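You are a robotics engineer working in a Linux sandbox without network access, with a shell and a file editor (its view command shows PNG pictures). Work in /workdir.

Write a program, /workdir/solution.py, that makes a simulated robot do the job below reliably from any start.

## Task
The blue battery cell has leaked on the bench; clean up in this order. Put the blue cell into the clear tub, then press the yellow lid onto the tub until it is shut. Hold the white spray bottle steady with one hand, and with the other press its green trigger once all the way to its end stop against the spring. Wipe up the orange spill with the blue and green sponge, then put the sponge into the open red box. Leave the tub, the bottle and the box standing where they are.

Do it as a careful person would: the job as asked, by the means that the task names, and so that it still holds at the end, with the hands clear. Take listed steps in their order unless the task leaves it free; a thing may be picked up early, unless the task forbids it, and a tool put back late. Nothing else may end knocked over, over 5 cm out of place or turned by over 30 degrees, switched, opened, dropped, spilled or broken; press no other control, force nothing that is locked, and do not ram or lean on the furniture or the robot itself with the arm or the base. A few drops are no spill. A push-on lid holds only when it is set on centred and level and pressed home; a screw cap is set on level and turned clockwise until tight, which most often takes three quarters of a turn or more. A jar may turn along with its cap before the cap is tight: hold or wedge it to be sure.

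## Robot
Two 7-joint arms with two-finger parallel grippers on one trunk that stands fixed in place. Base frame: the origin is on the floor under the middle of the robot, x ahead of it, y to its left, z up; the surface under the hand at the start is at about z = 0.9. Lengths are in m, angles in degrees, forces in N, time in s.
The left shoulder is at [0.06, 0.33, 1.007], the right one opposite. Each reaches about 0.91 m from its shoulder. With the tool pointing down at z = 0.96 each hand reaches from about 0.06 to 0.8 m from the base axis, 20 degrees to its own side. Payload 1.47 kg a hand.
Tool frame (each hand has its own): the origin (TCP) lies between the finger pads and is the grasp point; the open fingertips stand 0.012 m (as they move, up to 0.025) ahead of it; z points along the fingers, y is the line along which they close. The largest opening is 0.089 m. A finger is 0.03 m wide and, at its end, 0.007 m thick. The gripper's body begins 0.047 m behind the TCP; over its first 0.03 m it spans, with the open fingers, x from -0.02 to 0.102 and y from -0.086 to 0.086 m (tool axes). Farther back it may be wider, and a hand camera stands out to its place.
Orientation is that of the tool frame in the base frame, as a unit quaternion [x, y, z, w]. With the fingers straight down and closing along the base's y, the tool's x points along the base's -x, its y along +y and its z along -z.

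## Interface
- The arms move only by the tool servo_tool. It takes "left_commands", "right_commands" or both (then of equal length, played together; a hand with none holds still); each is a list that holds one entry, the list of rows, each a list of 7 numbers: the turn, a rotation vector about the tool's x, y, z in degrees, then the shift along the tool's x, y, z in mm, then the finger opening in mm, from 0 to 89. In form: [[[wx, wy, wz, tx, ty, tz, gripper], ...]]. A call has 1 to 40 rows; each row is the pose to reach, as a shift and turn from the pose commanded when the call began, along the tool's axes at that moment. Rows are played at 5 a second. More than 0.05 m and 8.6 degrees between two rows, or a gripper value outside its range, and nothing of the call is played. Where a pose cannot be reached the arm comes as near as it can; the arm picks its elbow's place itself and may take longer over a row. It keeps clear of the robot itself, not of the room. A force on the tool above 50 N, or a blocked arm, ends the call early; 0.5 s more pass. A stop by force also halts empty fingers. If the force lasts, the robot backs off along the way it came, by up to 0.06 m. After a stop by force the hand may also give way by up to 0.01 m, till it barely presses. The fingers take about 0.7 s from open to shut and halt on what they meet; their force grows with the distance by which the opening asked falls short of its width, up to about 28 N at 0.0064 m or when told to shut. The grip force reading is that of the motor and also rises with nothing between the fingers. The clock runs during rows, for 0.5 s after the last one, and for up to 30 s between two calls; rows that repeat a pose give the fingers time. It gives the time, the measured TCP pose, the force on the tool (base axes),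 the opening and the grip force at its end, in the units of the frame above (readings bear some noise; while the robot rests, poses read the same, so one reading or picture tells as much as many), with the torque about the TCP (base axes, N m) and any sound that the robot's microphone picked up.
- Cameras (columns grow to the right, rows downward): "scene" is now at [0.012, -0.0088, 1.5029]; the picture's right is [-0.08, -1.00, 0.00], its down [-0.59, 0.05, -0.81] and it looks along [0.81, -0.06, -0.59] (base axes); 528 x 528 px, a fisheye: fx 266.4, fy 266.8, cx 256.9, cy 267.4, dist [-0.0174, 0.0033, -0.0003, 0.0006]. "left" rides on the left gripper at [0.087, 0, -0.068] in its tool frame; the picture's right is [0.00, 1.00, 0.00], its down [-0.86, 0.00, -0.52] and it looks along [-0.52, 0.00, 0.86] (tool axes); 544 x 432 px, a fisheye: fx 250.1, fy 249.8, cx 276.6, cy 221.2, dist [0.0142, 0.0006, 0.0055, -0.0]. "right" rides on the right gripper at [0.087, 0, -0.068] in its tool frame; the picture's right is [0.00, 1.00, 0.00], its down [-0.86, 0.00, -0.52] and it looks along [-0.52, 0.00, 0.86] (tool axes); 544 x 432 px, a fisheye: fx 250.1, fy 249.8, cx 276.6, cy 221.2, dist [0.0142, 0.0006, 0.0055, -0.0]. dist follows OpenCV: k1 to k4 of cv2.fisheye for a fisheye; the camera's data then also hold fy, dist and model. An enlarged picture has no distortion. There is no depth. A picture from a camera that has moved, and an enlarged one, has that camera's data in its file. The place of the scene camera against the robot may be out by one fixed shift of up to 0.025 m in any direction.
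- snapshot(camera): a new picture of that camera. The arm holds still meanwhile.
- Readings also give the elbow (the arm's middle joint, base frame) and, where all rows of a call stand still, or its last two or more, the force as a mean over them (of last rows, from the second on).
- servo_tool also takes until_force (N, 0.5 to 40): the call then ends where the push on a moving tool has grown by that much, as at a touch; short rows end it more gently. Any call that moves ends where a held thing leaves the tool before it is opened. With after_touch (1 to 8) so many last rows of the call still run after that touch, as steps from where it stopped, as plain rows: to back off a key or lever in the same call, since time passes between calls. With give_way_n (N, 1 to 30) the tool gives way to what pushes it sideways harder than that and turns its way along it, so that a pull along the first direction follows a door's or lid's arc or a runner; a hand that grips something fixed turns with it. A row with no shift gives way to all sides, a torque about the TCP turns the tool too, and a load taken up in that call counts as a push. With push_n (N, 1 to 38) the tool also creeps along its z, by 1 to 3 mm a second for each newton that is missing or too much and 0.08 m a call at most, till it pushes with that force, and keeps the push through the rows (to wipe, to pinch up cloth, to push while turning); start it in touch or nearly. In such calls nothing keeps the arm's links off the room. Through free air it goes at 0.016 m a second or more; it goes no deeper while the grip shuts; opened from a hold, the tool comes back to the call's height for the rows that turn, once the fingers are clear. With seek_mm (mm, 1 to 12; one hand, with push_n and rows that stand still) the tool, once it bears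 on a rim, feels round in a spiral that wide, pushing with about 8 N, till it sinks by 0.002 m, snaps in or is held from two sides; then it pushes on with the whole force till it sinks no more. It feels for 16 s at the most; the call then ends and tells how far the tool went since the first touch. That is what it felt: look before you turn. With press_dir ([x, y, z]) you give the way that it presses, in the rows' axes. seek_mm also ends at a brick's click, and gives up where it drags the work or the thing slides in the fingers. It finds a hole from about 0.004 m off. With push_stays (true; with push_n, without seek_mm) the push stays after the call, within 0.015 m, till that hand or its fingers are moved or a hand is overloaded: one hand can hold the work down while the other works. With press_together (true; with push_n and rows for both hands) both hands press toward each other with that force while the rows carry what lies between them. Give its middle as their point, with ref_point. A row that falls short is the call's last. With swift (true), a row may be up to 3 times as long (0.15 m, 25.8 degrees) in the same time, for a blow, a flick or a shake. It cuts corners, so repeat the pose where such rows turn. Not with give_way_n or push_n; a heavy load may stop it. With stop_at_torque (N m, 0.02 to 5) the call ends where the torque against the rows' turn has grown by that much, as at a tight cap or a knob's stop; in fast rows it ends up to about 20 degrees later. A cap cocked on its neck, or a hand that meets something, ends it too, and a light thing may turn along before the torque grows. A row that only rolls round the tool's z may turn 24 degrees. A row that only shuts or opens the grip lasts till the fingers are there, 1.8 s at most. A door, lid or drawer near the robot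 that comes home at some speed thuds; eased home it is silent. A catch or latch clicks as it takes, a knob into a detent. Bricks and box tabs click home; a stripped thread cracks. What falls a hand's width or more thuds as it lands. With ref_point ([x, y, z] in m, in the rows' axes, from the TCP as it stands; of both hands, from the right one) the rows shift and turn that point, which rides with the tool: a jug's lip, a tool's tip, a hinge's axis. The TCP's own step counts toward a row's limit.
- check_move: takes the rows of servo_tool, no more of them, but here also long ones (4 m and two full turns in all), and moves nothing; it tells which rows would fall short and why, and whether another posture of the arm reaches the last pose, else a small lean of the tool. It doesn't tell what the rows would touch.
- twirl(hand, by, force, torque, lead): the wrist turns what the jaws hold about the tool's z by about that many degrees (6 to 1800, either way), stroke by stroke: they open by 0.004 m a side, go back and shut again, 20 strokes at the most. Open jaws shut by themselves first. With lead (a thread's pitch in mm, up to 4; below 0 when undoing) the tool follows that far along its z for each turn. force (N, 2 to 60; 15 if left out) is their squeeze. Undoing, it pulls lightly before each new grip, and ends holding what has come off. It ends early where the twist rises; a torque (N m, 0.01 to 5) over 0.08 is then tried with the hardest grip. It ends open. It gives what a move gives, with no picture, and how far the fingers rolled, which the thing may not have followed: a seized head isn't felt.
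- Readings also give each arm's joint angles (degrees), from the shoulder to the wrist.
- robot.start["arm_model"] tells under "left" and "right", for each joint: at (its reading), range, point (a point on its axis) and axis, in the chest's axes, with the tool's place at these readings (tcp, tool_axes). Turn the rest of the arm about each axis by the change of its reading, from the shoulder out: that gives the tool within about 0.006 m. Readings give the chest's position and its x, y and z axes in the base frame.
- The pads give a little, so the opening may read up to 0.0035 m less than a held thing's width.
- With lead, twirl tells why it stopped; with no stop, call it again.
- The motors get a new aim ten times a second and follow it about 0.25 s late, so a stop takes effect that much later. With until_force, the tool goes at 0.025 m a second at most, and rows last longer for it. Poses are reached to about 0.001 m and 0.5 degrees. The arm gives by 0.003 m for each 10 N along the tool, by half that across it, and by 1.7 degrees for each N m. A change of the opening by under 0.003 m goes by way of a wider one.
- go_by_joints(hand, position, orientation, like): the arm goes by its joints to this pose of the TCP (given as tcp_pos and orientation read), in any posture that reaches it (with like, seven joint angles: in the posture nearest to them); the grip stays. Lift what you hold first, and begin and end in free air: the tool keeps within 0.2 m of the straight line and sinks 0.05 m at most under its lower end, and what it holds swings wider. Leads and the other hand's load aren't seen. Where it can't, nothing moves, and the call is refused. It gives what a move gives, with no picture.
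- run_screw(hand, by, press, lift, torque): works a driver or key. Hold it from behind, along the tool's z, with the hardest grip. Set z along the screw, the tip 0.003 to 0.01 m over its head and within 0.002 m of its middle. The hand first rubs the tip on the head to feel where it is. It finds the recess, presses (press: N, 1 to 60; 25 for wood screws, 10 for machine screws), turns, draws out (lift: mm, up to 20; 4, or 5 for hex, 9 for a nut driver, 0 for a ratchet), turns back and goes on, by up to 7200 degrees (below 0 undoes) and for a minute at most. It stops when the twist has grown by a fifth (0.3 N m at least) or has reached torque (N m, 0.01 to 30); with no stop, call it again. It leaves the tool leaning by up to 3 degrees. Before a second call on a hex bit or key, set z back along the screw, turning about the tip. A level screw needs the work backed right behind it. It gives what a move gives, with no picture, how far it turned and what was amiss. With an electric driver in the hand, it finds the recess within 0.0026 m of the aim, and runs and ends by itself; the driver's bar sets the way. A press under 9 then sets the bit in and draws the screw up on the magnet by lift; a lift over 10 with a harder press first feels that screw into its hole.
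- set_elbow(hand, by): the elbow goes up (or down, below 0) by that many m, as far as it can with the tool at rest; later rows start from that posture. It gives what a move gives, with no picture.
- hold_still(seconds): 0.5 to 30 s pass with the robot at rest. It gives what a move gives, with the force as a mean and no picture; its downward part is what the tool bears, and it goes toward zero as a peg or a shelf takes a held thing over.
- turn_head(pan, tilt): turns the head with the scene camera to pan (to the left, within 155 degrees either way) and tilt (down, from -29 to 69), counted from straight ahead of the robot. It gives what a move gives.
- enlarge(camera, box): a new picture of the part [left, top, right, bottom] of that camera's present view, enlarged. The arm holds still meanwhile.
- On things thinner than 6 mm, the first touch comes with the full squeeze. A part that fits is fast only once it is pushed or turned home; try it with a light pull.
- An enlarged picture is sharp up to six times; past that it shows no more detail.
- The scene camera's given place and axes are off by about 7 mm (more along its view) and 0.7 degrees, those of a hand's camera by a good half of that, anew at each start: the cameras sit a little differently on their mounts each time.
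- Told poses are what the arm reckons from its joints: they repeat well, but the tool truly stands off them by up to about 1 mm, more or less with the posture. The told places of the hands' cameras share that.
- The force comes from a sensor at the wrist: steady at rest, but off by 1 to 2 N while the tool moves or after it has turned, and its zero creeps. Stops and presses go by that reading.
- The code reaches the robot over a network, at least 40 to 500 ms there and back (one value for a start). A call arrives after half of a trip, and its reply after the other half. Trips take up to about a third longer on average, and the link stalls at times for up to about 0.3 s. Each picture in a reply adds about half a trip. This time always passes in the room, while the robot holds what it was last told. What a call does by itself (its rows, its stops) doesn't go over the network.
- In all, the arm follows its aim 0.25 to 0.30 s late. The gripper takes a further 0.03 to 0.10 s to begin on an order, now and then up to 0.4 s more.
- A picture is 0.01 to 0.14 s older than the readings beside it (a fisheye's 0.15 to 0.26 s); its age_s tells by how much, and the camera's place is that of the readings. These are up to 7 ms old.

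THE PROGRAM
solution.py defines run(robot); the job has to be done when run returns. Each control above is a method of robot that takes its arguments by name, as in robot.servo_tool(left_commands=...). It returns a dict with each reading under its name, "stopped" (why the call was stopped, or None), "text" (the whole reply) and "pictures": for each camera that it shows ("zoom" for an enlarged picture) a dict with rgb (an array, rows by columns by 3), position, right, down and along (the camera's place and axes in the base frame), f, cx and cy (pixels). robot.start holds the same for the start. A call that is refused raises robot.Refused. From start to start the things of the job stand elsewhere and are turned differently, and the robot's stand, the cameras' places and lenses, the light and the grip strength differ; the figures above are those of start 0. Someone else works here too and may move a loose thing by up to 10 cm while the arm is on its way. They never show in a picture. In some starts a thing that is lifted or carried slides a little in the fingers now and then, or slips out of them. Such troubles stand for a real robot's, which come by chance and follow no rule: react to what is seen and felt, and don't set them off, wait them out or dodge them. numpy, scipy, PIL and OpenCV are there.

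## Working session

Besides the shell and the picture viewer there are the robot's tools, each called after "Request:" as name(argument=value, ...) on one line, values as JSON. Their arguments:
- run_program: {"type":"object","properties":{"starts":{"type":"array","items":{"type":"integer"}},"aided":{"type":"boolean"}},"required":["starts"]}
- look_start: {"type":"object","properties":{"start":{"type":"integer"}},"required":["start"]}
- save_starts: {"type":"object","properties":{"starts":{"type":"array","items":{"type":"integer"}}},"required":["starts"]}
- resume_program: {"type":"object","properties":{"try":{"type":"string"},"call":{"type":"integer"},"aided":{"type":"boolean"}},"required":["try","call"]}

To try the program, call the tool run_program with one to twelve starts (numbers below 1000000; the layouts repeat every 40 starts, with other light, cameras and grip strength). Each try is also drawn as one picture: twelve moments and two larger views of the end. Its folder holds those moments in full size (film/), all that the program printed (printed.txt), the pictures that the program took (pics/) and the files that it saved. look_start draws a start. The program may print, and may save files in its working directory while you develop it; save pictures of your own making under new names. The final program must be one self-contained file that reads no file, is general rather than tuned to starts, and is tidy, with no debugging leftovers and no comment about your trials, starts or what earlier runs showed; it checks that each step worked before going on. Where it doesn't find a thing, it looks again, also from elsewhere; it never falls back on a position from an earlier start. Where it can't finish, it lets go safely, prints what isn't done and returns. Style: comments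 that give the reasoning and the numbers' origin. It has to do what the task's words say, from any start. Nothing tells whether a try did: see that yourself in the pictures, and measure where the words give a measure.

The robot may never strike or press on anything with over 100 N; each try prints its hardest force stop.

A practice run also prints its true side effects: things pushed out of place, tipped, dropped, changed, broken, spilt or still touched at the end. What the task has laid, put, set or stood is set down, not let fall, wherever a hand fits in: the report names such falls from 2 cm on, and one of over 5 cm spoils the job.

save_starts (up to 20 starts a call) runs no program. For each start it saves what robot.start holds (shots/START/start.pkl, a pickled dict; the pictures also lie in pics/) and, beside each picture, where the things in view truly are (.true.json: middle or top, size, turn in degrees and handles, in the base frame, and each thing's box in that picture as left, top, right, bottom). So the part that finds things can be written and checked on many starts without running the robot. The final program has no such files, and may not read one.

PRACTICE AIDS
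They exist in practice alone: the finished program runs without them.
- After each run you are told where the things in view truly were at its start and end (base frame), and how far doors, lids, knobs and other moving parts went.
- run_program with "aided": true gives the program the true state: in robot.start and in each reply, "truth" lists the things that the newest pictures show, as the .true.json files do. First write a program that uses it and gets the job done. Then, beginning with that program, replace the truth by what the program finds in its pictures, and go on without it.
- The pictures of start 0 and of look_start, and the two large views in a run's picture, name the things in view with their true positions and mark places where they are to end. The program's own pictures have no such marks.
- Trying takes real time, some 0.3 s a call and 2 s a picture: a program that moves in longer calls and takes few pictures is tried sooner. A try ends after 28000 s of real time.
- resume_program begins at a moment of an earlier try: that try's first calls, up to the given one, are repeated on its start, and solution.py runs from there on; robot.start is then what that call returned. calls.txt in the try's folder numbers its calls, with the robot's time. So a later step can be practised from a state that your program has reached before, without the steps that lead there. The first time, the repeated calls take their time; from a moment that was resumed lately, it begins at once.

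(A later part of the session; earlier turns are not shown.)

```bash
cd /workdir && cat src/p00_head.py src/p10_geom.py src/p20_world.py
```

```text
"""Clean up after a leaked battery cell: tub the cell, shut the tub, spray, wipe, bin the sponge."""
import copy

import cv2
import numpy as np
from scipy import ndimage
from scipy.optimize import least_squares
from scipy.sparse.csgraph import dijkstra
from scipy.spatial.distance import cdist
from scipy.spatial.transform import Rotation


class Trouble(Exception):
    """A step did not go as planned; the message says what was seen or felt."""


class Refusal(Trouble):
    """The robot refused a call, and nothing moved."""


# ---------------------------------------------------------------- geometry

UP = np.array([0.0, 0.0, 1.0])
HANDS = ("left", "right")
OTHER = {"left": "right", "right": "left"}


def unit(v):
    v = np.asarray(v, float)
    return v / np.linalg.norm(v, axis=-1, keepdims=True)


def heading(az):
    """Level unit vector at an azimuth in degrees."""
    a = np.radians(az)
    return np.stack([np.cos(a), np.sin(a), 0.0 * a], -1)


def azimuth(v):
    v = np.asarray(v, float)
    return np.degrees(np.arctan2(v[..., 1], v[..., 0]))


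def wrap(deg, period=360.0):
    return (deg + period / 2) % period - period / 2


def at_height(p, z):
    return np.array([p[0], p[1], z])


def turn(axis, deg):
    """Rotation matrices about axis 0, 1 or 2, for one angle or an array of them."""
    a = np.radians(np.asarray(deg, float))
    i, j = (axis + 1) % 3, (axis + 2) % 3
    R = np.zeros(a.shape + (3, 3))
    R[..., axis, axis] = 1
    R[..., i, i] = R[..., j, j] = np.cos(a)
    R[..., j, i] = np.sin(a)
    R[..., i, j] = -np.sin(a)
    return R


def tool(az, tilt=0.0, roll=0.0):
    """Tool axes with the fingers leaning from straight down toward az. At roll 0 they close
    level and the camera hangs on the near, lower side; at roll 180 it rides on top."""
    return turn(2, az) @ turn(1, 180.0 - np.asarray(tilt, float)) @ turn(2, roll)


def apply(R, v):
    return np.einsum("...ij,...j->...i", R, v)


def grid(*axes):
    """Every combination of the given values, as one flat array per axis."""
    return [g.ravel() for g in np.meshgrid(*[np.asarray(a, float) for a in axes], indexing="ij")]


# ---------------------------------------------------------------- the arms

# The fingertips swing on 55 mm links: 12 mm ahead of the TCP when open, 25 mm at most.
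def tip_ahead(opening):
    return -0.030 + np.sqrt(0.055 ** 2 - (opening / 2 - 0.009) ** 2)


class Arm:
    """Kinematics of one arm, taken from the robot's own arm model. Joint angles are in degrees.
    Joints 1, 3, 5 and 7 roll about the stretched arm, joints 2, 4 and 6 bend it."""

    def __init__(self, model, chest):
        points, axes = np.array(model["point"]), unit(model["axis"])
        tcp = np.array(model["tcp"])
        for i, angle in enumerate(model["at"]):      # undo the readings: the arm stands straight up
            R = Rotation.from_rotvec(-angle * axes[i], degrees=True).as_matrix()
            points[i + 1:] = (points[i + 1:] - points[i]) @ R.T + points[i]
            axes[i + 1:] = axes[i + 1:] @ R.T
            tcp = R @ (tcp - points[i]) + points[i]
        self.shoulder = points[0] + chest
        self.sign = np.sign(axes.sum(1))
        self.upper, self.fore = points[3] - points[0], points[5] - points[3]
        self.wrist = tcp - points[5]
        self.low, self.high = np.array(model["range"]).T

    def frames(self, q):
        """Places and axes of the upper arm, the forearm, the wrist and the tool."""
        q = np.asarray(q, float) * self.sign
        R3 = turn(2, q[..., 0]) @ turn(1, q[..., 1]) @ turn(2, q[..., 2])
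        elbow = self.shoulder + R3 @ self.upper
        R4 = R3 @ turn(1, q[..., 3])
        wrist = elbow + R4 @ self.fore
        R6 = R4 @ turn(2, q[..., 4]) @ turn(1, q[..., 5])
        return [(self.shoulder + 0 * elbow, R3), (elbow, R4), (wrist, R6),
                (wrist + R6 @ self.wrist, R6 @ turn(2, q[..., 6] + 180))]

    def pose(self, q):
        return self.frames(q)[3]

    def solve(self, p, R, q7, bend, flip):
        """Joint angles (NaN where there are none) for TCP poses. Joint 7 fixes the elbow's
        place; bend and flip (+1 or -1) pick the branch at the wrist and at the shoulder."""
        R6 = R @ turn(2, -self.sign[6] * q7 - 180)
        reach = p - R6 @ self.wrist - self.shoulder
        a, b = np.linalg.norm(self.upper), np.linalg.norm(self.fore)
        straight = np.arctan2(self.upper[0], self.upper[2]) - np.arctan2(self.fore[0], self.fore[2])
        with np.errstate(invalid="ignore"):
            q4 = np.degrees(straight + np.arccos(((reach ** 2).sum(-1) - a * a - b * b) / (2 * a * b)))
            v4 = turn(1, -q4) @ self.upper + self.fore
            v6 = apply(np.swapaxes(R6, -1, -2), reach)
            q6 = np.degrees(bend * np.arccos(v4[..., 2] / np.hypot(v6[..., 0], v6[..., 2]))
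                            - np.arctan2(v6[..., 0], v6[..., 2]))
        q5 = azimuth(v4) - azimuth(apply(turn(1, q6), v6))
        R3 = R6 @ turn(1, -q6) @ turn(2, -q5) @ turn(1, -q4)
        q1 = np.degrees(np.arctan2(flip * R3[..., 1, 2], flip * R3[..., 0, 2]))
        q2 = flip * np.degrees(np.arccos(np.clip(R3[..., 2, 2], -1, 1)))
        q3 = np.degrees(np.arctan2(flip * R3[..., 2, 1], -flip * R3[..., 2, 0]))
        q = np.stack([q1, q2, q3, q4, q5, q6, self.sign[6] * q7 + 0 * q1], -1) * self.sign
        return wrap(q - 90.0 * (np.arange(7) == 3)) + 90.0 * (np.arange(7) == 3)

    def spare_reach(self, p, R):
        """How much farther the wrist could go, with joint 7 turned to the best, before the arm is nearly straight."""
        line = p - self.wrist[2] * R[..., 2] - self.shoulder
        along = (line * R[..., 2]).sum(-1)
        beside = np.linalg.norm(np.cross(line, R[..., 2]), axis=-1) - abs(self.wrist[0])
        return np.linalg.norm(self.upper) + np.linalg.norm(self.fore) - 0.007 - np.hypot(along, beside)

    def slack(self, q):
        """Degrees left to the nearest joint end; -1 where there is no solution."""
        return np.nan_to_num(np.minimum(q - self.low, self.high - q).min(-1), nan=-1.0)

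    def follow(self, q, p, R):
        """The postures that least joint motion takes from q to the nearby poses p, R, as the
        servo does, and the miss in m (a radian counts as 0.3 m)."""
        q = np.array(q, float)
        for step in range(7):
            f = self.frames(q)
            miss = np.concatenate([p - f[3][0], 0.3 * Rotation.from_matrix(
                R @ np.swapaxes(f[3][1], -1, -2)).as_rotvec()], -1)
            if step == 6 or np.abs(miss).max() < 2e-4:
                return q, np.linalg.norm(miss, axis=-1)
            axes = np.stack([UP + 0 * f[0][0], turn(2, q[..., 0] * self.sign[0])[..., 1], f[0][1][..., 2],
                             f[1][1][..., 1], f[1][1][..., 2], f[2][1][..., 1], f[2][1][..., 2]], -2)
            axes = axes * self.sign[:, None]
            arms = f[3][0][..., None, :] - np.stack([f[i][0] for i in (0, 0, 0, 1, 2, 2, 3)], -2)
            J = np.concatenate([np.cross(axes, arms), 0.3 * axes], -1)
            gram = np.swapaxes(J, -1, -2) @ J + 2e-5 * np.eye(6)
            q += np.clip(np.degrees((J @ np.linalg.solve(gram, miss[..., None]))[..., 0]), -20, 20)

# ---------------------------------------------------------------- room for the arms

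def hand_spheres(opening):
    """Spheres (x, y, z, radius) that cover the hand, in tool axes, the finger plates first. The
    body and the camera get 5 mm to spare; the fingers and the block on the body's back get none,
    since they have to come close to things."""
    tip, y = tip_ahead(opening), opening / 2
    knuckle = np.arcsin((y - 0.009) / 0.055) + 0.49      # its corner swings 28 degrees outside the link
    plates = [(0.0115, y + 0.0035, tip - 0.0035, 0.0035), (0.0105, y + 0.0045, tip - 0.018, 0.005),
              (0.0105, y + 0.0045, tip - 0.033, 0.005)]
    links = [(0.010, y + 0.010, tip - 0.048, 0.008), (0.006, y + 0.019, tip - 0.064, 0.011)]
    sides = [(0, y + 0.009, tip - 0.036, 0.007), (0, 0.035 + 0.044 * np.sin(knuckle), 0.044 * np.cos(knuckle) - 0.091, 0.014),
             (0, 0.046, -0.074, 0.018), (0, 0.030, -0.070, 0.027), (0, 0.021, -0.103, 0.038),
             (-0.044, 0.007, -0.091, 0.018), (-0.044, 0.007, -0.107, 0.018)]
    middle = [(0, 0, -0.070, 0.027), (0, 0, -0.140, 0.049), (0, 0, -0.185, 0.052),
              (0.092, 0, -0.079, 0.026), (0.062, 0, -0.106, 0.016)]
    return np.array([(a * x, b * y, z, r) for x, y, z, r in plates + links for a in (1, -1) for b in (1, -1)]
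                    + [(x, b * y, z, r) for x, y, z, r in sides for b in (1, -1)] + middle)


# Spheres round the upper arm, the forearm and the wrist, fitted to their outlines plus 1 cm.
LINK_SPHERES = [np.array([(0, 0, 0, 0.115), (0, 0, 0.10, 0.11), (0, 0, 0.20, 0.07)]),
                np.array([(0, 0, 0, 0.095), (-0.04, 0, 0.06, 0.095), (-0.0775, 0, 0.13, 0.07),
                          (-0.0775, 0, 0.20, 0.06), (-0.0775, 0, 0.27, 0.07)]),
                np.array([(0, 0, 0, 0.072), (-0.076, 0, -0.003, 0.068)])]
# Close to the shoulder room may be scarce, so the upper arm's root has tighter ones as well.
ROOT_SPHERES = np.array([(0, side * y, z, 0.058) for y, z in ((0.055, 0), (0.05, 0.06), (0.025, 0.12)) for side in (1, -1)])
NO_LOAD = np.zeros((0, 4))


def placed(spheres, p, R):
    """Spheres given in a frame, as (..., n, 4) in the base frame."""
    centres = p[..., None, :] + spheres[:, :3] @ np.swapaxes(R, -1, -2)
    return np.concatenate([centres, np.broadcast_to(spheres[:, 3:], centres.shape[:-1] + (1,))], -1)


def gap(a, b):
    """Least distance between two sets of spheres."""
    p, q = a[..., :3], b[..., :3]
    square = (p * p).sum(-1)[..., :, None] + (q * q).sum(-1)[..., None, :] - 2 * p @ np.swapaxes(q, -1, -2)
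    return (np.sqrt(np.abs(square)) - a[..., :, None, 3] - b[..., None, :, 3]).min((-1, -2))


class Solid:
    """A block with rounded upright edges (so also a cylinder); with a wall it is a tube."""

    def __init__(self, centre, axes, half, corner=0.0, wall=0.0):
        self.centre, self.axes, self.half = np.asarray(centre, float), axes, np.asarray(half, float)
        self.corner, self.wall = corner, wall

    def distance(self, P):
        q = np.abs((P - self.centre) @ self.axes) - self.half
        x, y, z = q[..., 0] + self.corner, q[..., 1] + self.corner, q[..., 2]
        side = np.hypot(np.maximum(x, 0), np.maximum(y, 0)) + np.minimum(np.maximum(x, y), 0) - self.corner
        if self.wall:
            side = np.abs(side + self.wall / 2) - self.wall / 2
        return np.hypot(np.maximum(side, 0), np.maximum(z, 0)) + np.minimum(np.maximum(side, z), 0)

    def moved(self, p, R=np.eye(3)):
        return Solid(p + R @ self.centre, R @ self.axes, self.half, self.corner, self.wall)

    def outline(self):
        """Points round the lower and the upper face."""
        way = heading(np.arange(7.5, 360, 15) if self.corner else np.arange(45, 360, 90))
        rim = np.sign(way) * (self.half - self.corner) + self.corner * way
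        return self.centre + np.vstack([rim - self.half[2] * UP, rim + self.half[2] * UP]) @ self.axes.T


def block(x, y, z, corner=0.0, wall=0.0):
    """A solid from its extents; a single number stands for that much to either side."""
    low, high = np.array([(-e, e) if np.isscalar(e) else e for e in (x, y, z)]).T
    return Solid((low + high) / 2, np.eye(3), (high - low) / 2, corner, wall)


def drum(radius, z, wall=0.0):
    return block(radius, radius, z, radius, wall)


class Planner:
    """Finds postures and ways that keep clear of the named obstacles and of the robot itself."""

    def __init__(self, rig):
        self.rig = rig
        self.obstacles = {}
        self.random = np.random.default_rng(0)
        # The head and its pole, the unseen room behind, the plate that carries the arms, and their feet.
        self.trunk = [drum(0.07, (1.43, 1.6)), drum(0.045, (0, 1.6)), block((-2, -0.32), 2, (0, 3)), block(0.16, 0.45, (0, 0.76))]
        self.trunk += [drum(0.07, (-1, 0.05)).moved(arm.shoulder) for arm in rig.arms.values()]

    def room(self, spheres, skip=(), more=()):
        """Least distance from the spheres to the obstacles."""
        solids = [s for name, group in self.obstacles.items() if name not in skip for s in group]
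        sets = spheres.reshape(-1, *spheres.shape[-2:])
        middle = sets[..., :3].mean(1)
        size = (np.linalg.norm(sets[..., :3] - middle[:, None], axis=-1) + sets[..., 3]).max(1)
        room = np.ones(len(sets))
        for solid in solids + list(more):
            d = solid.distance(middle) - size      # beyond 5 cm this bound will do
            near = d < np.minimum(room, 0.05)
            d[near] = (solid.distance(sets[near, :, :3]) - sets[near, :, 3]).min(1)
            room = np.minimum(room, d)
        return room.reshape(spheres.shape[:-2])

    def body(self, hand, q, opening, load=NO_LOAD):
        """Spheres of the three links and of the hand with its load."""
        frames = self.rig.arms[hand].frames(q)
        return ([placed(s, *f) for s, f in zip(LINK_SPHERES, frames)]
                + [placed(np.vstack([hand_spheres(opening), load]), *frames[3])])

    def standing(self, hand):
        """Spheres of an arm as it stands now."""
        return np.concatenate(self.body(hand, self.rig.joints(hand), self.rig.opening[hand]))

    def apart(self, hand, a, b):
        """How far any part of an arm stands in one posture from its place in another."""
        spheres = np.concatenate(self.body(hand, np.array([a, b]), 0.0), -2)
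        return np.linalg.norm(spheres[0] - spheres[1], axis=-1).max()

    def hand_room(self, p, R, opening, load=NO_LOAD, skip=(), other=None):
        """Room round a hand. skip names what its fingers and its load may touch or, if it holds
        the word "carried", what goes along with the hand and so does not count at all."""
        own = hand_spheres(opening)
        near, rest = placed(np.vstack([own[:12], load]), p, R), placed(own[12:], p, R)
        d = np.minimum(self.room(near, skip, self.trunk), self.room(rest, skip if "carried" in skip else (), self.trunk))
        return d if other is None else np.minimum(d, gap(np.concatenate([near, rest], -2), other))

    def arm_room(self, hand, q, other):
        upper, fore, wrist, fist = self.body(hand, q, 0.089)
        fist = fist[..., -13:, :]
        links = np.concatenate([fore, wrist], -2)
        d = np.minimum(self.room(upper[..., 2:, :], (), self.trunk[:2]), self.room(links, (), self.trunk))
        arm = self.rig.arms[hand]      # its root moves little, so half the room will do there
        d = np.minimum(d, 2 * self.room(placed(ROOT_SPHERES, arm.shoulder, turn(2, q[..., 0] * arm.sign[0]) @ turn(1, q[..., 1] * arm.sign[1]))))
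        if other is not None:
            d = np.minimum(d, gap(np.concatenate([upper, links], -2), other))
        # The spheres are generous, so the arm may come 15 mm into its own.
        folded = np.minimum(gap(np.concatenate([wrist, fist], -2), upper), gap(fist, fore[..., :4, :]))
        return np.minimum(d, folded + 0.015)

    def postures(self, hand, p, R):
        """All postures, 12 degrees of joint 7 apart, for each of the poses: pose index, angles."""
        q7, bend, flip = grid(np.arange(-162, 163, 12), (-1, 1), (-1, 1))
        arm = self.rig.arms[hand]
        q = arm.solve(p[:, None], R[:, None], q7, bend, flip)
        index, branch = np.nonzero(arm.slack(q) > 6)
        return index, q[index, branch]

    def strain(self, hand, q, room):
        """How awkward a posture is: little room, a joint near its end, a straight or low elbow, a
        wrist that is straight or bent the unusual way."""
        arm = self.rig.arms[hand]
        return (np.maximum(0, 1 - room / 0.04) ** 2 + np.maximum(0, 1 - arm.slack(q) / 30) ** 2
                + np.maximum(0, 1 - (q[..., 3] - 23) / 25) ** 2 + np.clip(1 - q[..., 5] / 35, 0, 1.2)
                + 6 * np.maximum(0, 1.18 - arm.frames(q)[1][0][..., 2]))

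    def reach(self, hand, poses, opening, cost=0.0, load=NO_LOAD, skip=(), other="standing", keep=4, tries=250):
        """Picks among candidates, each a short run of straight moves. poses lists the run's
        (places, axes), the hardest to reach first. Gives (cost, candidate, postures along the
        run) for the best few."""
        arm = self.rig.arms[hand]
        other = self.standing(OTHER[hand]) if isinstance(other, str) else other
        count = max(max(np.size(p) // 3, np.size(R) // 9) for p, R in poses)
        poses = [(np.broadcast_to(p, (count, 3)), np.broadcast_to(R, (count, 3, 3))) for p, R in poses]
        cost = np.broadcast_to(cost, count).astype(float)
        alive, room = np.nonzero(np.isfinite(cost))[0], np.ones(count)
        between = [(p + s * (q - p), R) for (p, R), (q, _) in zip(poses, poses[1:])
                   for s in np.linspace(0, 1, min(int(np.linalg.norm(q - p, axis=1).max() / 0.025), 5) + 2)[1:-1]]
        for p, R in poses + between:
            alive = alive[arm.spare_reach(p[alive], R[alive]) > -0.005]
            room[alive] = np.minimum(room[alive], self.hand_room(p[alive], R[alive], opening, load, skip, other))
            alive = alive[room[alive] > 0]
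        cost += np.maximum(0, 1 - room / 0.02) ** 2
        alive = alive[np.argsort(cost[alive], kind="stable")]
        found = []
        for chunk in np.split(alive, range(tries, len(alive), tries)):
            if len(chunk) and (len(found) < keep or cost[chunk[0]] < found[0][0] - 0.6):
                found += self._runs(hand, [(p[chunk], R[chunk]) for p, R in poses], cost[chunk], chunk, other, keep)
                found.sort(key=lambda f: f[0])
        return found[:keep]

    def _runs(self, hand, poses, cost, names, other, keep):
        arm = self.rig.arms[hand]
        index, q = self.postures(hand, *poses[0])
        if not len(q):
            return []
        room = self.arm_room(hand, q, other)
        travel = np.linalg.norm(q - self.rig.joints(hand), axis=-1) / 500
        rank = np.where(room > 0, cost[index] + travel + self.strain(hand, q, room), np.inf)
        best = np.argsort(rank)[:400 + 4 * keep]
        best = best[np.isfinite(rank[best])]
        index, q, travel = index[best], q[best], travel[best]
        worst, run = self.strain(hand, q, room[best]), [q]
        for (p0, R0), (p1, R1) in zip(poses, poses[1:]):
            if not len(q):
                return []
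            steps = int(np.linalg.norm(p1 - p0, axis=-1).max() / 0.06) + 1
            swing = Rotation.from_matrix(np.swapaxes(R0[index], -1, -2) @ R1[index]).as_rotvec()
            for s in np.arange(1, steps + 1) / steps:
                before = q
                q, miss = arm.follow(q, (p0 + s * (p1 - p0))[index], R0[index] @ Rotation.from_rotvec(s * swing).as_matrix())
                room = self.arm_room(hand, q, other)
                fine = (miss < 5e-4) & (room > 0) & (arm.slack(q) > 4) & (np.abs(q - before).max(-1) < 45)
                worst = np.where(fine, np.maximum(worst, self.strain(hand, q, room)), np.inf)
            run.append(q)
        total, found = cost[index] + travel + worst, {}
        for i in np.argsort(total):
            if np.isfinite(total[i]) and len(found) < keep:      # one posture of each kind per candidate
                kind = (index[i], *(q[i, [0, 4, 5]] // (120, 180, 180)))
                found.setdefault(kind, (total[i], names[index[i]], [q[i] for q in run]))
        return list(found.values())

    def way(self, hand, goal, load, bench, hubs):
        """Postures between which the joints can go straight to the goal; None if there is no way.
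        A load stays over the bench if it can, since what falls to the floor is out of reach."""
        arm, opening = self.rig.arms[hand], self.rig.opening[hand]
        other, ends = self.standing(OTHER[hand]), np.array([self.rig.joints(hand), goal])
        tips, axes = arm.pose(ends)

        def room(q):
            p, R = arm.pose(q)
            d = np.minimum(self.hand_room(p, R, opening, load, (), other), self.arm_room(hand, q, other))
            return np.minimum(d, bench.inside(p + R @ load[:, :3].mean(0)) / 3) if len(load) and bench and margin > 0.01 else d

        def free(q):      # near the ends there need be no more room than the ends have
            p = arm.pose(q)[0]
            wanted = (end_room + 0.1 * np.linalg.norm(p[..., None, :] - tips, axis=-1)).min(-1) - 0.003
            return (room(q) > np.minimum(wanted, margin)) & (arm.slack(q) > min(5, *arm.slack(ends) - 1)) & (p[..., 0] > -0.05)

        margin = 0.02
        end_room = room(ends)
        if shortest(ends, free):
            return [goal]
        # Raised and drawn-back copies of both ends are the likeliest stops; the rest is random.
        shifts = [0.06 * UP, 0.14 * UP, 0.25 * UP, -0.07 * axes[:, :, 2], 0.1 * (UP - axes[:, :, 2])]
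        eased = np.vstack([arm.follow(ends, tips + shift, axes)[0] for shift in shifts] + hubs)

        def scatter(count, spread):
            pairs, share = eased[self.random.integers(len(eased), size=(2, count))], self.random.random((count, 1))
            q = np.vstack([eased, share * pairs[0] + (1 - share) * pairs[1] + self.random.normal(0, spread, (count, 7))])
            return q[(arm.slack(q) > 5) & (arm.frames(q)[1][0][:, 2] > 1.1)]      # with the elbow well up

        for spread, margin in ((15, 0.02), (35, 0.015)):
            stops = scatter(400, spread)
            found = shortest(np.vstack([ends, stops[room(stops) > margin][:130]]), free)
            if found:
                return found
        margin = 0.008
        return shortest(np.vstack([ends, *thread(ends, free, lambda: scatter(80, 50), self.random)]), free)


def joint_distance(a, b):
    """Between all postures of a and of b; the joints near the hand count for less."""
    return cdist(*(q * [1, 1, 1, 1, 0.6, 0.6, 0.4] for q in (a, b)))


def shortest(nodes, free):
    """The shortest chain of postures from the first node to the second; a leg is checked only when it is wanted."""
    length, checked = joint_distance(nodes, nodes) + 25, set()
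    for _ in range(350 if len(nodes) > 40 else len(nodes) ** 2):
        total, before = dijkstra(length, indices=0, return_predecessors=True)
        if not np.isfinite(total[1]):
            break
        chain = [1]
        while chain[0] != 0:
            chain.insert(0, before[chain[0]])
        for a, b in zip(chain, chain[1:]):
            if (a, b) not in checked and not free(np.linspace(nodes[a], nodes[b], int(np.abs(nodes[a] - nodes[b]).max() / 2.5) + 3)).all():
                length[a, b] = length[b, a] = 0      # no edge
                break
            checked.add((a, b))
        else:
            return list(nodes[chain[1:]])
    return None


def thread(ends, free, aims, random):
    """For tight places: two trees grow from the ends, toward the aims, toward each other and at random,
    in legs of up to 30 degrees. Gives the postures on the way along which they meet, if they do."""
    trees, parents = [ends[:1], ends[1:]], [[-1], [-1]]
    for turn_ in range(120):
        own, far = turn_ % 2, 1 - turn_ % 2
        near = trees[own][random.integers(len(trees[own]), size=30)] + random.normal(0, 15, (30, 7))
        goals = np.vstack([aims(), near, trees[far][joint_distance(trees[far], trees[own]).min(1).argsort()[:10]]])
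        stems = joint_distance(goals, trees[own]).argmin(1)
        legs = goals - trees[own][stems]
        share = np.minimum(1, 30 / (np.abs(legs).max(1, keepdims=True) + 1e-9))
        line = trees[own][stems] + np.linspace(0, 1, 13)[1:, None, None] * share * legs
        length = free(line).cumprod(0).sum(0)
        grown = np.nonzero(length > 1)[0]
        trees[own] = np.vstack([trees[own], line[length[grown] - 1, grown]])
        parents[own] += list(stems[grown])
        distance = joint_distance(*trees)
        if distance.min() < 1e-6:
            chain = []
            for tree, parent, i in zip(trees, parents, np.unravel_index(distance.argmin(), distance.shape)):
                while i > 0:
                    chain.append(tree[i])
                    i = parent[i]
            return chain[1:]
    return []
```

```bash
cd /workdir && cat src/p30_rig.py src/p40_things.py src/p45_bench.py src/p50_view.py
```

```text
# ---------------------------------------------------------------- driving the robot

class Rig:
    """The robot's controls, in base-frame poses, with the latest readings."""

    def __init__(self, robot):
        self.robot, self.state = robot, robot.start
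        chest = np.array(robot.start["chest position"])
        self.arms = {h: Arm(robot.start["arm_model"][h], chest) for h in HANDS}
        self.opening = {h: min(0.089, robot.start[h + "_grip_width"]) for h in HANDS}
        self.aim = {h: self.pose(h) for h in HANDS}      # rows count from the commanded pose
        self.snapped = False      # whether the microphone has picked up a snap

    def call(self, name, **arguments):
        try:
            reply = getattr(self.robot, name)(**arguments)
        except self.robot.Refused as refusal:
            raise Refusal(f"{name} was refused: {refusal}") from None
        if "left_tcp_pos" in reply:
            self.state = reply
        self.snapped |= "snap" in reply.get("text", "")
        return reply

    def pose(self, hand):
        return (np.array(self.state[hand + "_tcp_pos"]),
                Rotation.from_quat(self.state[hand + "_orientation"]).as_matrix())

    def joints(self, hand):
        return np.array(self.state[hand + "_joint angles"])

    def force(self, hand):
        return np.array(self.state[hand + "_force"])

    def width(self, hand):
        return self.state[hand + "_grip_width"]

    def rows(self, poses, **options):
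        """Plays up to 40 poses (place, axes, opening) per hand; tells why the call was stopped, if it was."""
        for hand, run in poses.items():
            p0, R0 = self.aim[hand]
            options[hand + "_commands"] = [[[*Rotation.from_matrix(R0.T @ R).as_rotvec(degrees=True).tolist(),
                                             *(1000 * R0.T @ (p - p0)).tolist(), float(np.clip(1000 * g, 0, 89))] for p, R, g in run]]
        reply = self.call("servo_tool", **options)
        for hand, run in poses.items():
            self.opening[hand] = run[-1][2]
            # After a stop or a row that fell short the robot counts from where the hand is.
            self.aim[hand] = self.pose(hand) if reply["stopped"] or "out of reach" in reply["text"] else run[-1][:2]
        return reply["stopped"]

    def glide(self, hand, *stops, opening=None, speed=0.15, rest=0, **options):
        """Straight moves through places or (place, axes), at five rows a second."""
        p0, R0 = self.aim[hand]
        opening = self.opening[hand] if opening is None else opening
        poses = []
        for stop in stops:
            p1, R1 = stop if isinstance(stop, tuple) else (stop, R0)
            swing = Rotation.from_matrix(R0.T @ R1).as_rotvec()
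            n = int(max(np.linalg.norm(p1 - p0) * 5 / speed, np.degrees(np.linalg.norm(swing)) / 7)) + 1
            poses += [(p0 + s * (p1 - p0), R0 @ Rotation.from_rotvec(s * swing).as_matrix(), opening)
                      for s in np.arange(1, n + 1) / n]
            p0, R0 = p1, R1
        poses += [(p0, R0, opening)] * rest
        for first in range(0, len(poses), 40):
            stopped = self.rows({hand: poses[first:first + 40]}, **options)
            if stopped:
                return stopped
        return None

    def move(self, hand, *stops, **options):
        """A glide that is expected to meet nothing."""
        stopped = self.glide(hand, *stops, **options)
        if stopped:
            raise Trouble(stopped)

    def fingers(self, hand, opening):
        """Sets the opening and waits for the fingers; gives the width that they came to."""
        self.rows({hand: [(*self.aim[hand], opening)]})
        return self.width(hand)

    def settle(self, hand, q):
        """Takes up a nearby posture that leaves the tool where it is, if the robot will."""
        p, R = self.arms[hand].pose(q)
        try:
            stopped = self.call("go_by_joints", hand=hand, position=p.tolist(), like=q.tolist(),
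                                orientation=Rotation.from_matrix(R).as_quat().tolist())["stopped"]
        except Refusal:
            return
        self.aim[hand] = self.pose(hand)
        if stopped:
            raise Trouble(stopped)

# ---------------------------------------------------------------- the things

BENCH = 0.9                 # height of the bench top, as given with the task
LID_RADIUS, LID_HEIGHT = 0.053, 0.0095
TUB_RADIUS, TUB_HEIGHT = 0.049, 0.082
SHUT_HEIGHT = 0.086         # the lid's top when it is home
SPONGE_HALF = np.array([0.048, 0.033, 0.016])
FLOOR = 0.003               # thickness of the tub's and the box's floor
BOX_HINGE = np.array([0.0, 0.053, 0.062]), turn(0, 75)      # its lid stands open by 105 degrees

# Coloured parts of each thing in its own axes, measured on the things. The cell and the sponge,
# which may come to lie another way up, count from their middle, the others from their foot.
# The bottle counts from under its neck, with x toward the trigger.
PARTS = {
    "cell": [("blue", drum(0.009, 0.032))] + [("metal", drum(0.009, (z - 0.0003, z + 0.0003))) for z in (-0.0323, 0.0323)],
    "tub": [("clear", drum(TUB_RADIUS, (0, TUB_HEIGHT), wall=0.003))],
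    "lid": [("yellow", drum(LID_RADIUS, (0, LID_HEIGHT)))],
    "sponge": [("blue", block(0.047, 0.032, (-0.016, 0.007), 0.008)), ("green", block(0.047, 0.032, (0.007, 0.016), 0.008))],
    "box": [("red", block(0.075, 0.050, (0, 0.060), wall=0.003)),
            ("red", block(0.077, (0, 0.104), (-0.004, 0)).moved(*BOX_HINGE)),
            ("metal", block(0.040, (0.050, 0.100), (-0.030, -0.004)).moved(*BOX_HINGE))],
    "bottle": [("label", block(0.051, 0.029, (0, 0.115), 0.024)), ("white", block(0.041, 0.026, (0.115, 0.145), 0.022)),
               ("white", block(0.027, 0.020, (0.145, 0.170), 0.019)), ("white", drum(0.014, (0.170, 0.208))),
               ("green", drum(0.016, (0.208, 0.228))), ("green", drum(0.0105, (0.228, 0.240))),
               ("white", block((-0.041, 0.046), 0.012, (0.240, 0.271))), ("white", block((-0.041, -0.02), 0.012, (0.228, 0.240))),
               ("green", block((0.046, 0.060), 0.008, (0.251, 0.268))), ("green", block((0.037, 0.046), 0.007, (0.197, 0.245)))],
}


def balls(xs, ys, zs, radius):
    return np.column_stack([*grid(xs, ys, zs), np.full(len(xs) * len(ys) * len(zs), radius)])


def ring(radius, z=0.0, count=72):
    return radius * heading(np.arange(count) * 360 / count) + z * UP


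# Spheres that fill the things. A squeezed sponge spreads at its ends, so its corners get 2 mm more.
FILLING = {
    "bottle": np.vstack([balls([-0.022, 0.022], [0], [0.03, 0.07, 0.11], 0.03), balls([0], [0], [0.145], 0.03),
                         balls([0], [0], [0.185, 0.215], 0.016), balls([-0.026, 0, 0.026, 0.045], [0], [0.255], 0.016)]),
    "cell": balls([0], [0], np.linspace(-0.024, 0.024, 4), 0.0095),
    "lid": np.column_stack([np.vstack([ring(0.048, 0.005, 24), ring(0.025, 0.005, 8)]), np.full(32, 0.005)]),
    "sponge": np.vstack([balls([-0.032, 0, 0.032], [-0.017, 0.017], [0], 0.016),
                         balls([-0.043, 0.043], [-0.028, 0, 0.028], [-0.011, 0.011], 0.005)]),
}


class Thing:
    """A thing of the job at a place, with its axes."""

    def __init__(self, name, p, R):
        self.name, self.p, self.R = name, np.asarray(p, float), R
        self.views = []      # the close looks that it was placed by

    def parts(self):
        return [(colour, solid.moved(self.p, self.R)) for colour, solid in PARTS[self.name]]

    def solids(self):
        return [solid for _, solid in self.parts()]

    def filling(self, spare=0.0):
        return placed(FILLING[self.name], self.p, self.R) + (0, 0, 0, spare)

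    def middle(self):
        return self.p + {"bottle": 0.22, "tub": TUB_HEIGHT, "box": 0.06}.get(self.name, 0.0) * UP

    def turned(self, yaw):
        """The thing's axes after turns about the vertical."""
        return turn(2, yaw) @ self.R


class Bench:
    """The bench top: a rectangle with its middle, its axes and its half sides."""

    def __init__(self, middle, yaw, half):
        self.p, self.R, self.half = at_height(middle, BENCH), turn(2, yaw), np.asarray(half, float)

    def inside(self, P):
        """How far points lie within the nearest edge."""
        return (self.half - np.abs((P - self.p) @ self.R)[..., :2]).min(-1)

    def edge_spots(self, inset, p):
        """Spots along all edges, that far inside and every 4 cm from those nearest to p, and the
        azimuth that leads inward from each."""
        spots, inward = [], []
        for axis, side in ((0, -1), (0, 1), (1, -1), (1, 1)):
            out, length = side * self.R[:, axis], self.half[1 - axis] - 0.08
            for t in np.arange(((p - self.p) @ self.R[:, 1 - axis] + length) % 0.04 - length, length, 0.04):
                spots.append(self.p + (self.half[axis] - inset) * out + t * self.R[:, 1 - axis])
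                inward.append(azimuth(-out))
        return np.array(spots), np.array(inward)

    def outward(self, p):
        """The way to the edge that is nearest to p."""
        local = ((p - self.p) @ self.R)[:2]
        axis = (self.half - np.abs(local)).argmin()
        return np.sign(local[axis]) * self.R[:, axis]

    def solids(self):
        """The top, 4 cm thick, and the frame and drawers under it, which stand 2 cm back."""
        x, y = self.half
        return [solid.moved(self.p, self.R) for solid in (block(x, y, (-0.04, 0)), block(x - 0.02, y, (-BENCH, -0.04)))]

# ---------------------------------------------------------------- pictures

# Hue, its tolerance (degrees) and half the saturation of each colour, with the bench made grey.
# The tolerances shut out the lime cells in the tray and the teal of the analyser.
COLOURS = {"red": (2, 13, 0.35), "orange": (28, 10, 0.24), "yellow": (52, 13, 0.25),
           "green": (128, 26, 0.20), "blue": (218, 12, 0.24)}


def sight_spheres(opening):
    """Spheres that cover all that a hand hides; its camera is left out."""
    spheres = hand_spheres(opening)[:-2]
    return np.vstack([spheres, spheres[:20] * (0, 1, 1, 1)]) + (0, 0, 0, 0.006)


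class View:
    """A hand camera's picture: where points show in it, and its layers. These are the brightness,
    how much each pixel has of each colour, and "free", which is 0 where the picture tells nothing."""

    def __init__(self, picture, tool_pose, mount):
        self.tool = tool_pose
        self.p = np.array(picture["position"]) + tool_pose[1] @ mount
        self.R = np.column_stack([picture["right"], picture["down"], picture["along"]])
        self.focal, self.centre = np.array([picture["f"], picture["fy"]]), np.array([picture["cx"], picture["cy"]])
        self.bulge = [*picture["dist"][::-1], 1.0]
        # Most of what a camera sees here is grey, so the median tint is the camera's own.
        rgb = picture["rgb"].astype(np.float32)
        plain = rgb[(rgb.min(-1) > 50) & (rgb.max(-1) < 250)]
        rgb /= (np.median(plain / plain.mean(-1, keepdims=True), 0) * np.percentile(plain.mean(-1), 60)).astype(np.float32)
        hue, saturation, value = cv2.split(cv2.cvtColor(rgb, cv2.COLOR_RGB2HSV))
        # The hue of black is noise, and that of overexposed white is the tint's opposite.
        saturation *= np.clip(value / 0.3, 0, 1) * np.clip((250 - picture["rgb"].min(-1).astype(np.float32)) / 40, 0, 1)
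        self.layers = {name: np.clip((wide - np.abs(wrap(hue - middle))) / 5 + 0.5, 0, 1) * np.clip(1.5 * saturation / half - 1, 0, 1)
                       for name, (middle, wide, half) in COLOURS.items()}
        # Under a strong light the lid's top burns out to white, and only its rim stays yellow.
        within, brush = np.zeros(hue.shape, np.uint8), np.ones((5, 5))
        for rim in cv2.findContours(cv2.dilate((self.layers["yellow"] > 0.5).astype(np.uint8), brush), cv2.RETR_EXTERNAL, cv2.CHAIN_APPROX_SIMPLE)[0]:
            cv2.fillConvexPoly(within, cv2.convexHull(rim), 1)
        self.layers["yellow"][(cv2.erode(within, brush) > 0) & (picture["rgb"][..., :2].min(-1) > 240)] = 1
        grey = rgb.mean(-1)
        slope = np.hypot(*np.gradient(blur(grey, 1)))      # an edge is what stands out from the grain
        self.layers.update(grey=grey, tint=saturation, edge=slope ** 2 / (slope ** 2 + 4 * np.median(slope[value > 0.5]) ** 2))
        self.layers["free"] = np.ones_like(grey)

    def without(self, *spheres):
        """This view less what the spheres hide, and less the lens's rim beyond 60 degrees."""
        spheres, (rows, columns) = np.vstack([NO_LOAD, *spheres]), self.layers["free"].shape
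        rays = self.rays(np.dstack(np.meshgrid(np.arange(1.5, columns, 4), np.arange(1.5, rows, 4))))
        toward = spheres[:, :3] - self.p
        blocked = rays @ toward.T > np.sqrt(np.maximum((toward ** 2).sum(-1) - spheres[:, 3] ** 2, 0))
        free = ~blocked.any(-1) & (rays @ self.R[:, 2] > 0.5)
        view = copy.copy(self)
        view.layers = dict(self.layers, free=np.minimum(self.layers["free"], cv2.resize(free.astype(np.float32), (columns, rows))))
        return view

    def project(self, P):
        d = (P - self.p) @ self.R
        aside = np.hypot(d[..., 0], d[..., 1]) + 1e-9
        angle = np.arctan2(aside, d[..., 2])
        return self.centre + self.focal * d[..., :2] * (angle * np.polyval(self.bulge, angle ** 2) / aside)[..., None]

    def rays(self, pixels):
        xy = (pixels - self.centre) / self.focal
        angle = bent = np.linalg.norm(xy, axis=-1, keepdims=True) + 1e-9
        for _ in range(4):
            angle = bent / np.polyval(self.bulge, angle ** 2)
        return np.concatenate([xy * np.sin(angle) / bent, np.cos(angle)], -1) @ self.R.T

    def sample(self, P, *names):
        """Layers at a sheet of points, (rows, columns, 3); 0 beyond the picture."""
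        where = self.project(P).astype(np.float32)
        return [cv2.remap(self.layers[name], where, None, cv2.INTER_LINEAR) for name in names]

    def blobs(self, colour):
        """Downward lines of sight to the largest patches of a colour."""
        _, _, stats, centres = cv2.connectedComponentsWithStats((self.layers[colour] * self.layers["free"] > 0.5).astype(np.uint8))
        order = 1 + np.argsort(-stats[1:, cv2.CC_STAT_AREA])[:25]
        rays = self.rays(centres[order[stats[order, cv2.CC_STAT_AREA] > 10]])
        return rays[rays[:, 2] < -0.1]


def sheet(middle, half, step):
    """A level square of points, x along its rows' index and y along its columns'."""
    ticks = np.arange(-round(half / step), round(half / step) + 1) * step
    return middle + np.dstack([*np.meshgrid(ticks, ticks, indexing="ij"), np.zeros((len(ticks),) * 2)])


def blur(image, sigma):
    return cv2.GaussianBlur(image, (0, 0), sigma)


def climb(score, start, steps):
    """The best point near the start, by grids of seven points a side with these steps."""
    best = np.array(start, float)
    for step in steps:
        near = best + np.column_stack(grid(*[np.arange(-3, 4)] * len(best))) * step
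        best = near[score(near).argmax()]
    return best


# Edges that outline an open finger for its camera, in mm of tool axes: both ends and the way outward.
FINGER_EDGES = [((14.5, 47, 11), (14.5, 52, 11), (0, 0, 1)), ((14.5, 52.5, 9), (14.5, 52.5, -3), (0, 1, 0)),
                ((11, 44.5, 10), (-11, 44.5, 10), (0, -1, 0)), ((-14, 44.5, 7), (-14, 44.5, -17), (0, -1, 0))]


def mount_error(views):
    """How far a hand's camera truly stands from its given place, in tool axes: the shift that puts
    the outline of the open fingers where its views show it. The brightest of all views has the
    black fingers against a bright ground."""
    p, R = views[0].tool
    views[0].layers["bright"] = blur(np.minimum(np.max([view.layers["grey"] for view in views], 0), 0.9), 1)
    edges = [(np.linspace(a, b, 6) * (1, side, 1), np.tile(out, (6, 1)) * (1, side, 1)) for a, b, out in FINGER_EDGES for side in (1, -1)]
    points, out = (np.vstack(column) / 1000 for column in zip(*edges))

    def contrast(shifts):
        outside, inside = (views[0].sample(p + (points + side * out - shifts[:, None]) @ R.T, "bright")[0] for side in (1, -1))
        return (outside - inside).mean(1)

    return climb(contrast, np.zeros(3), (0.003, 0.001, 0.0005, 0.0002))
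```

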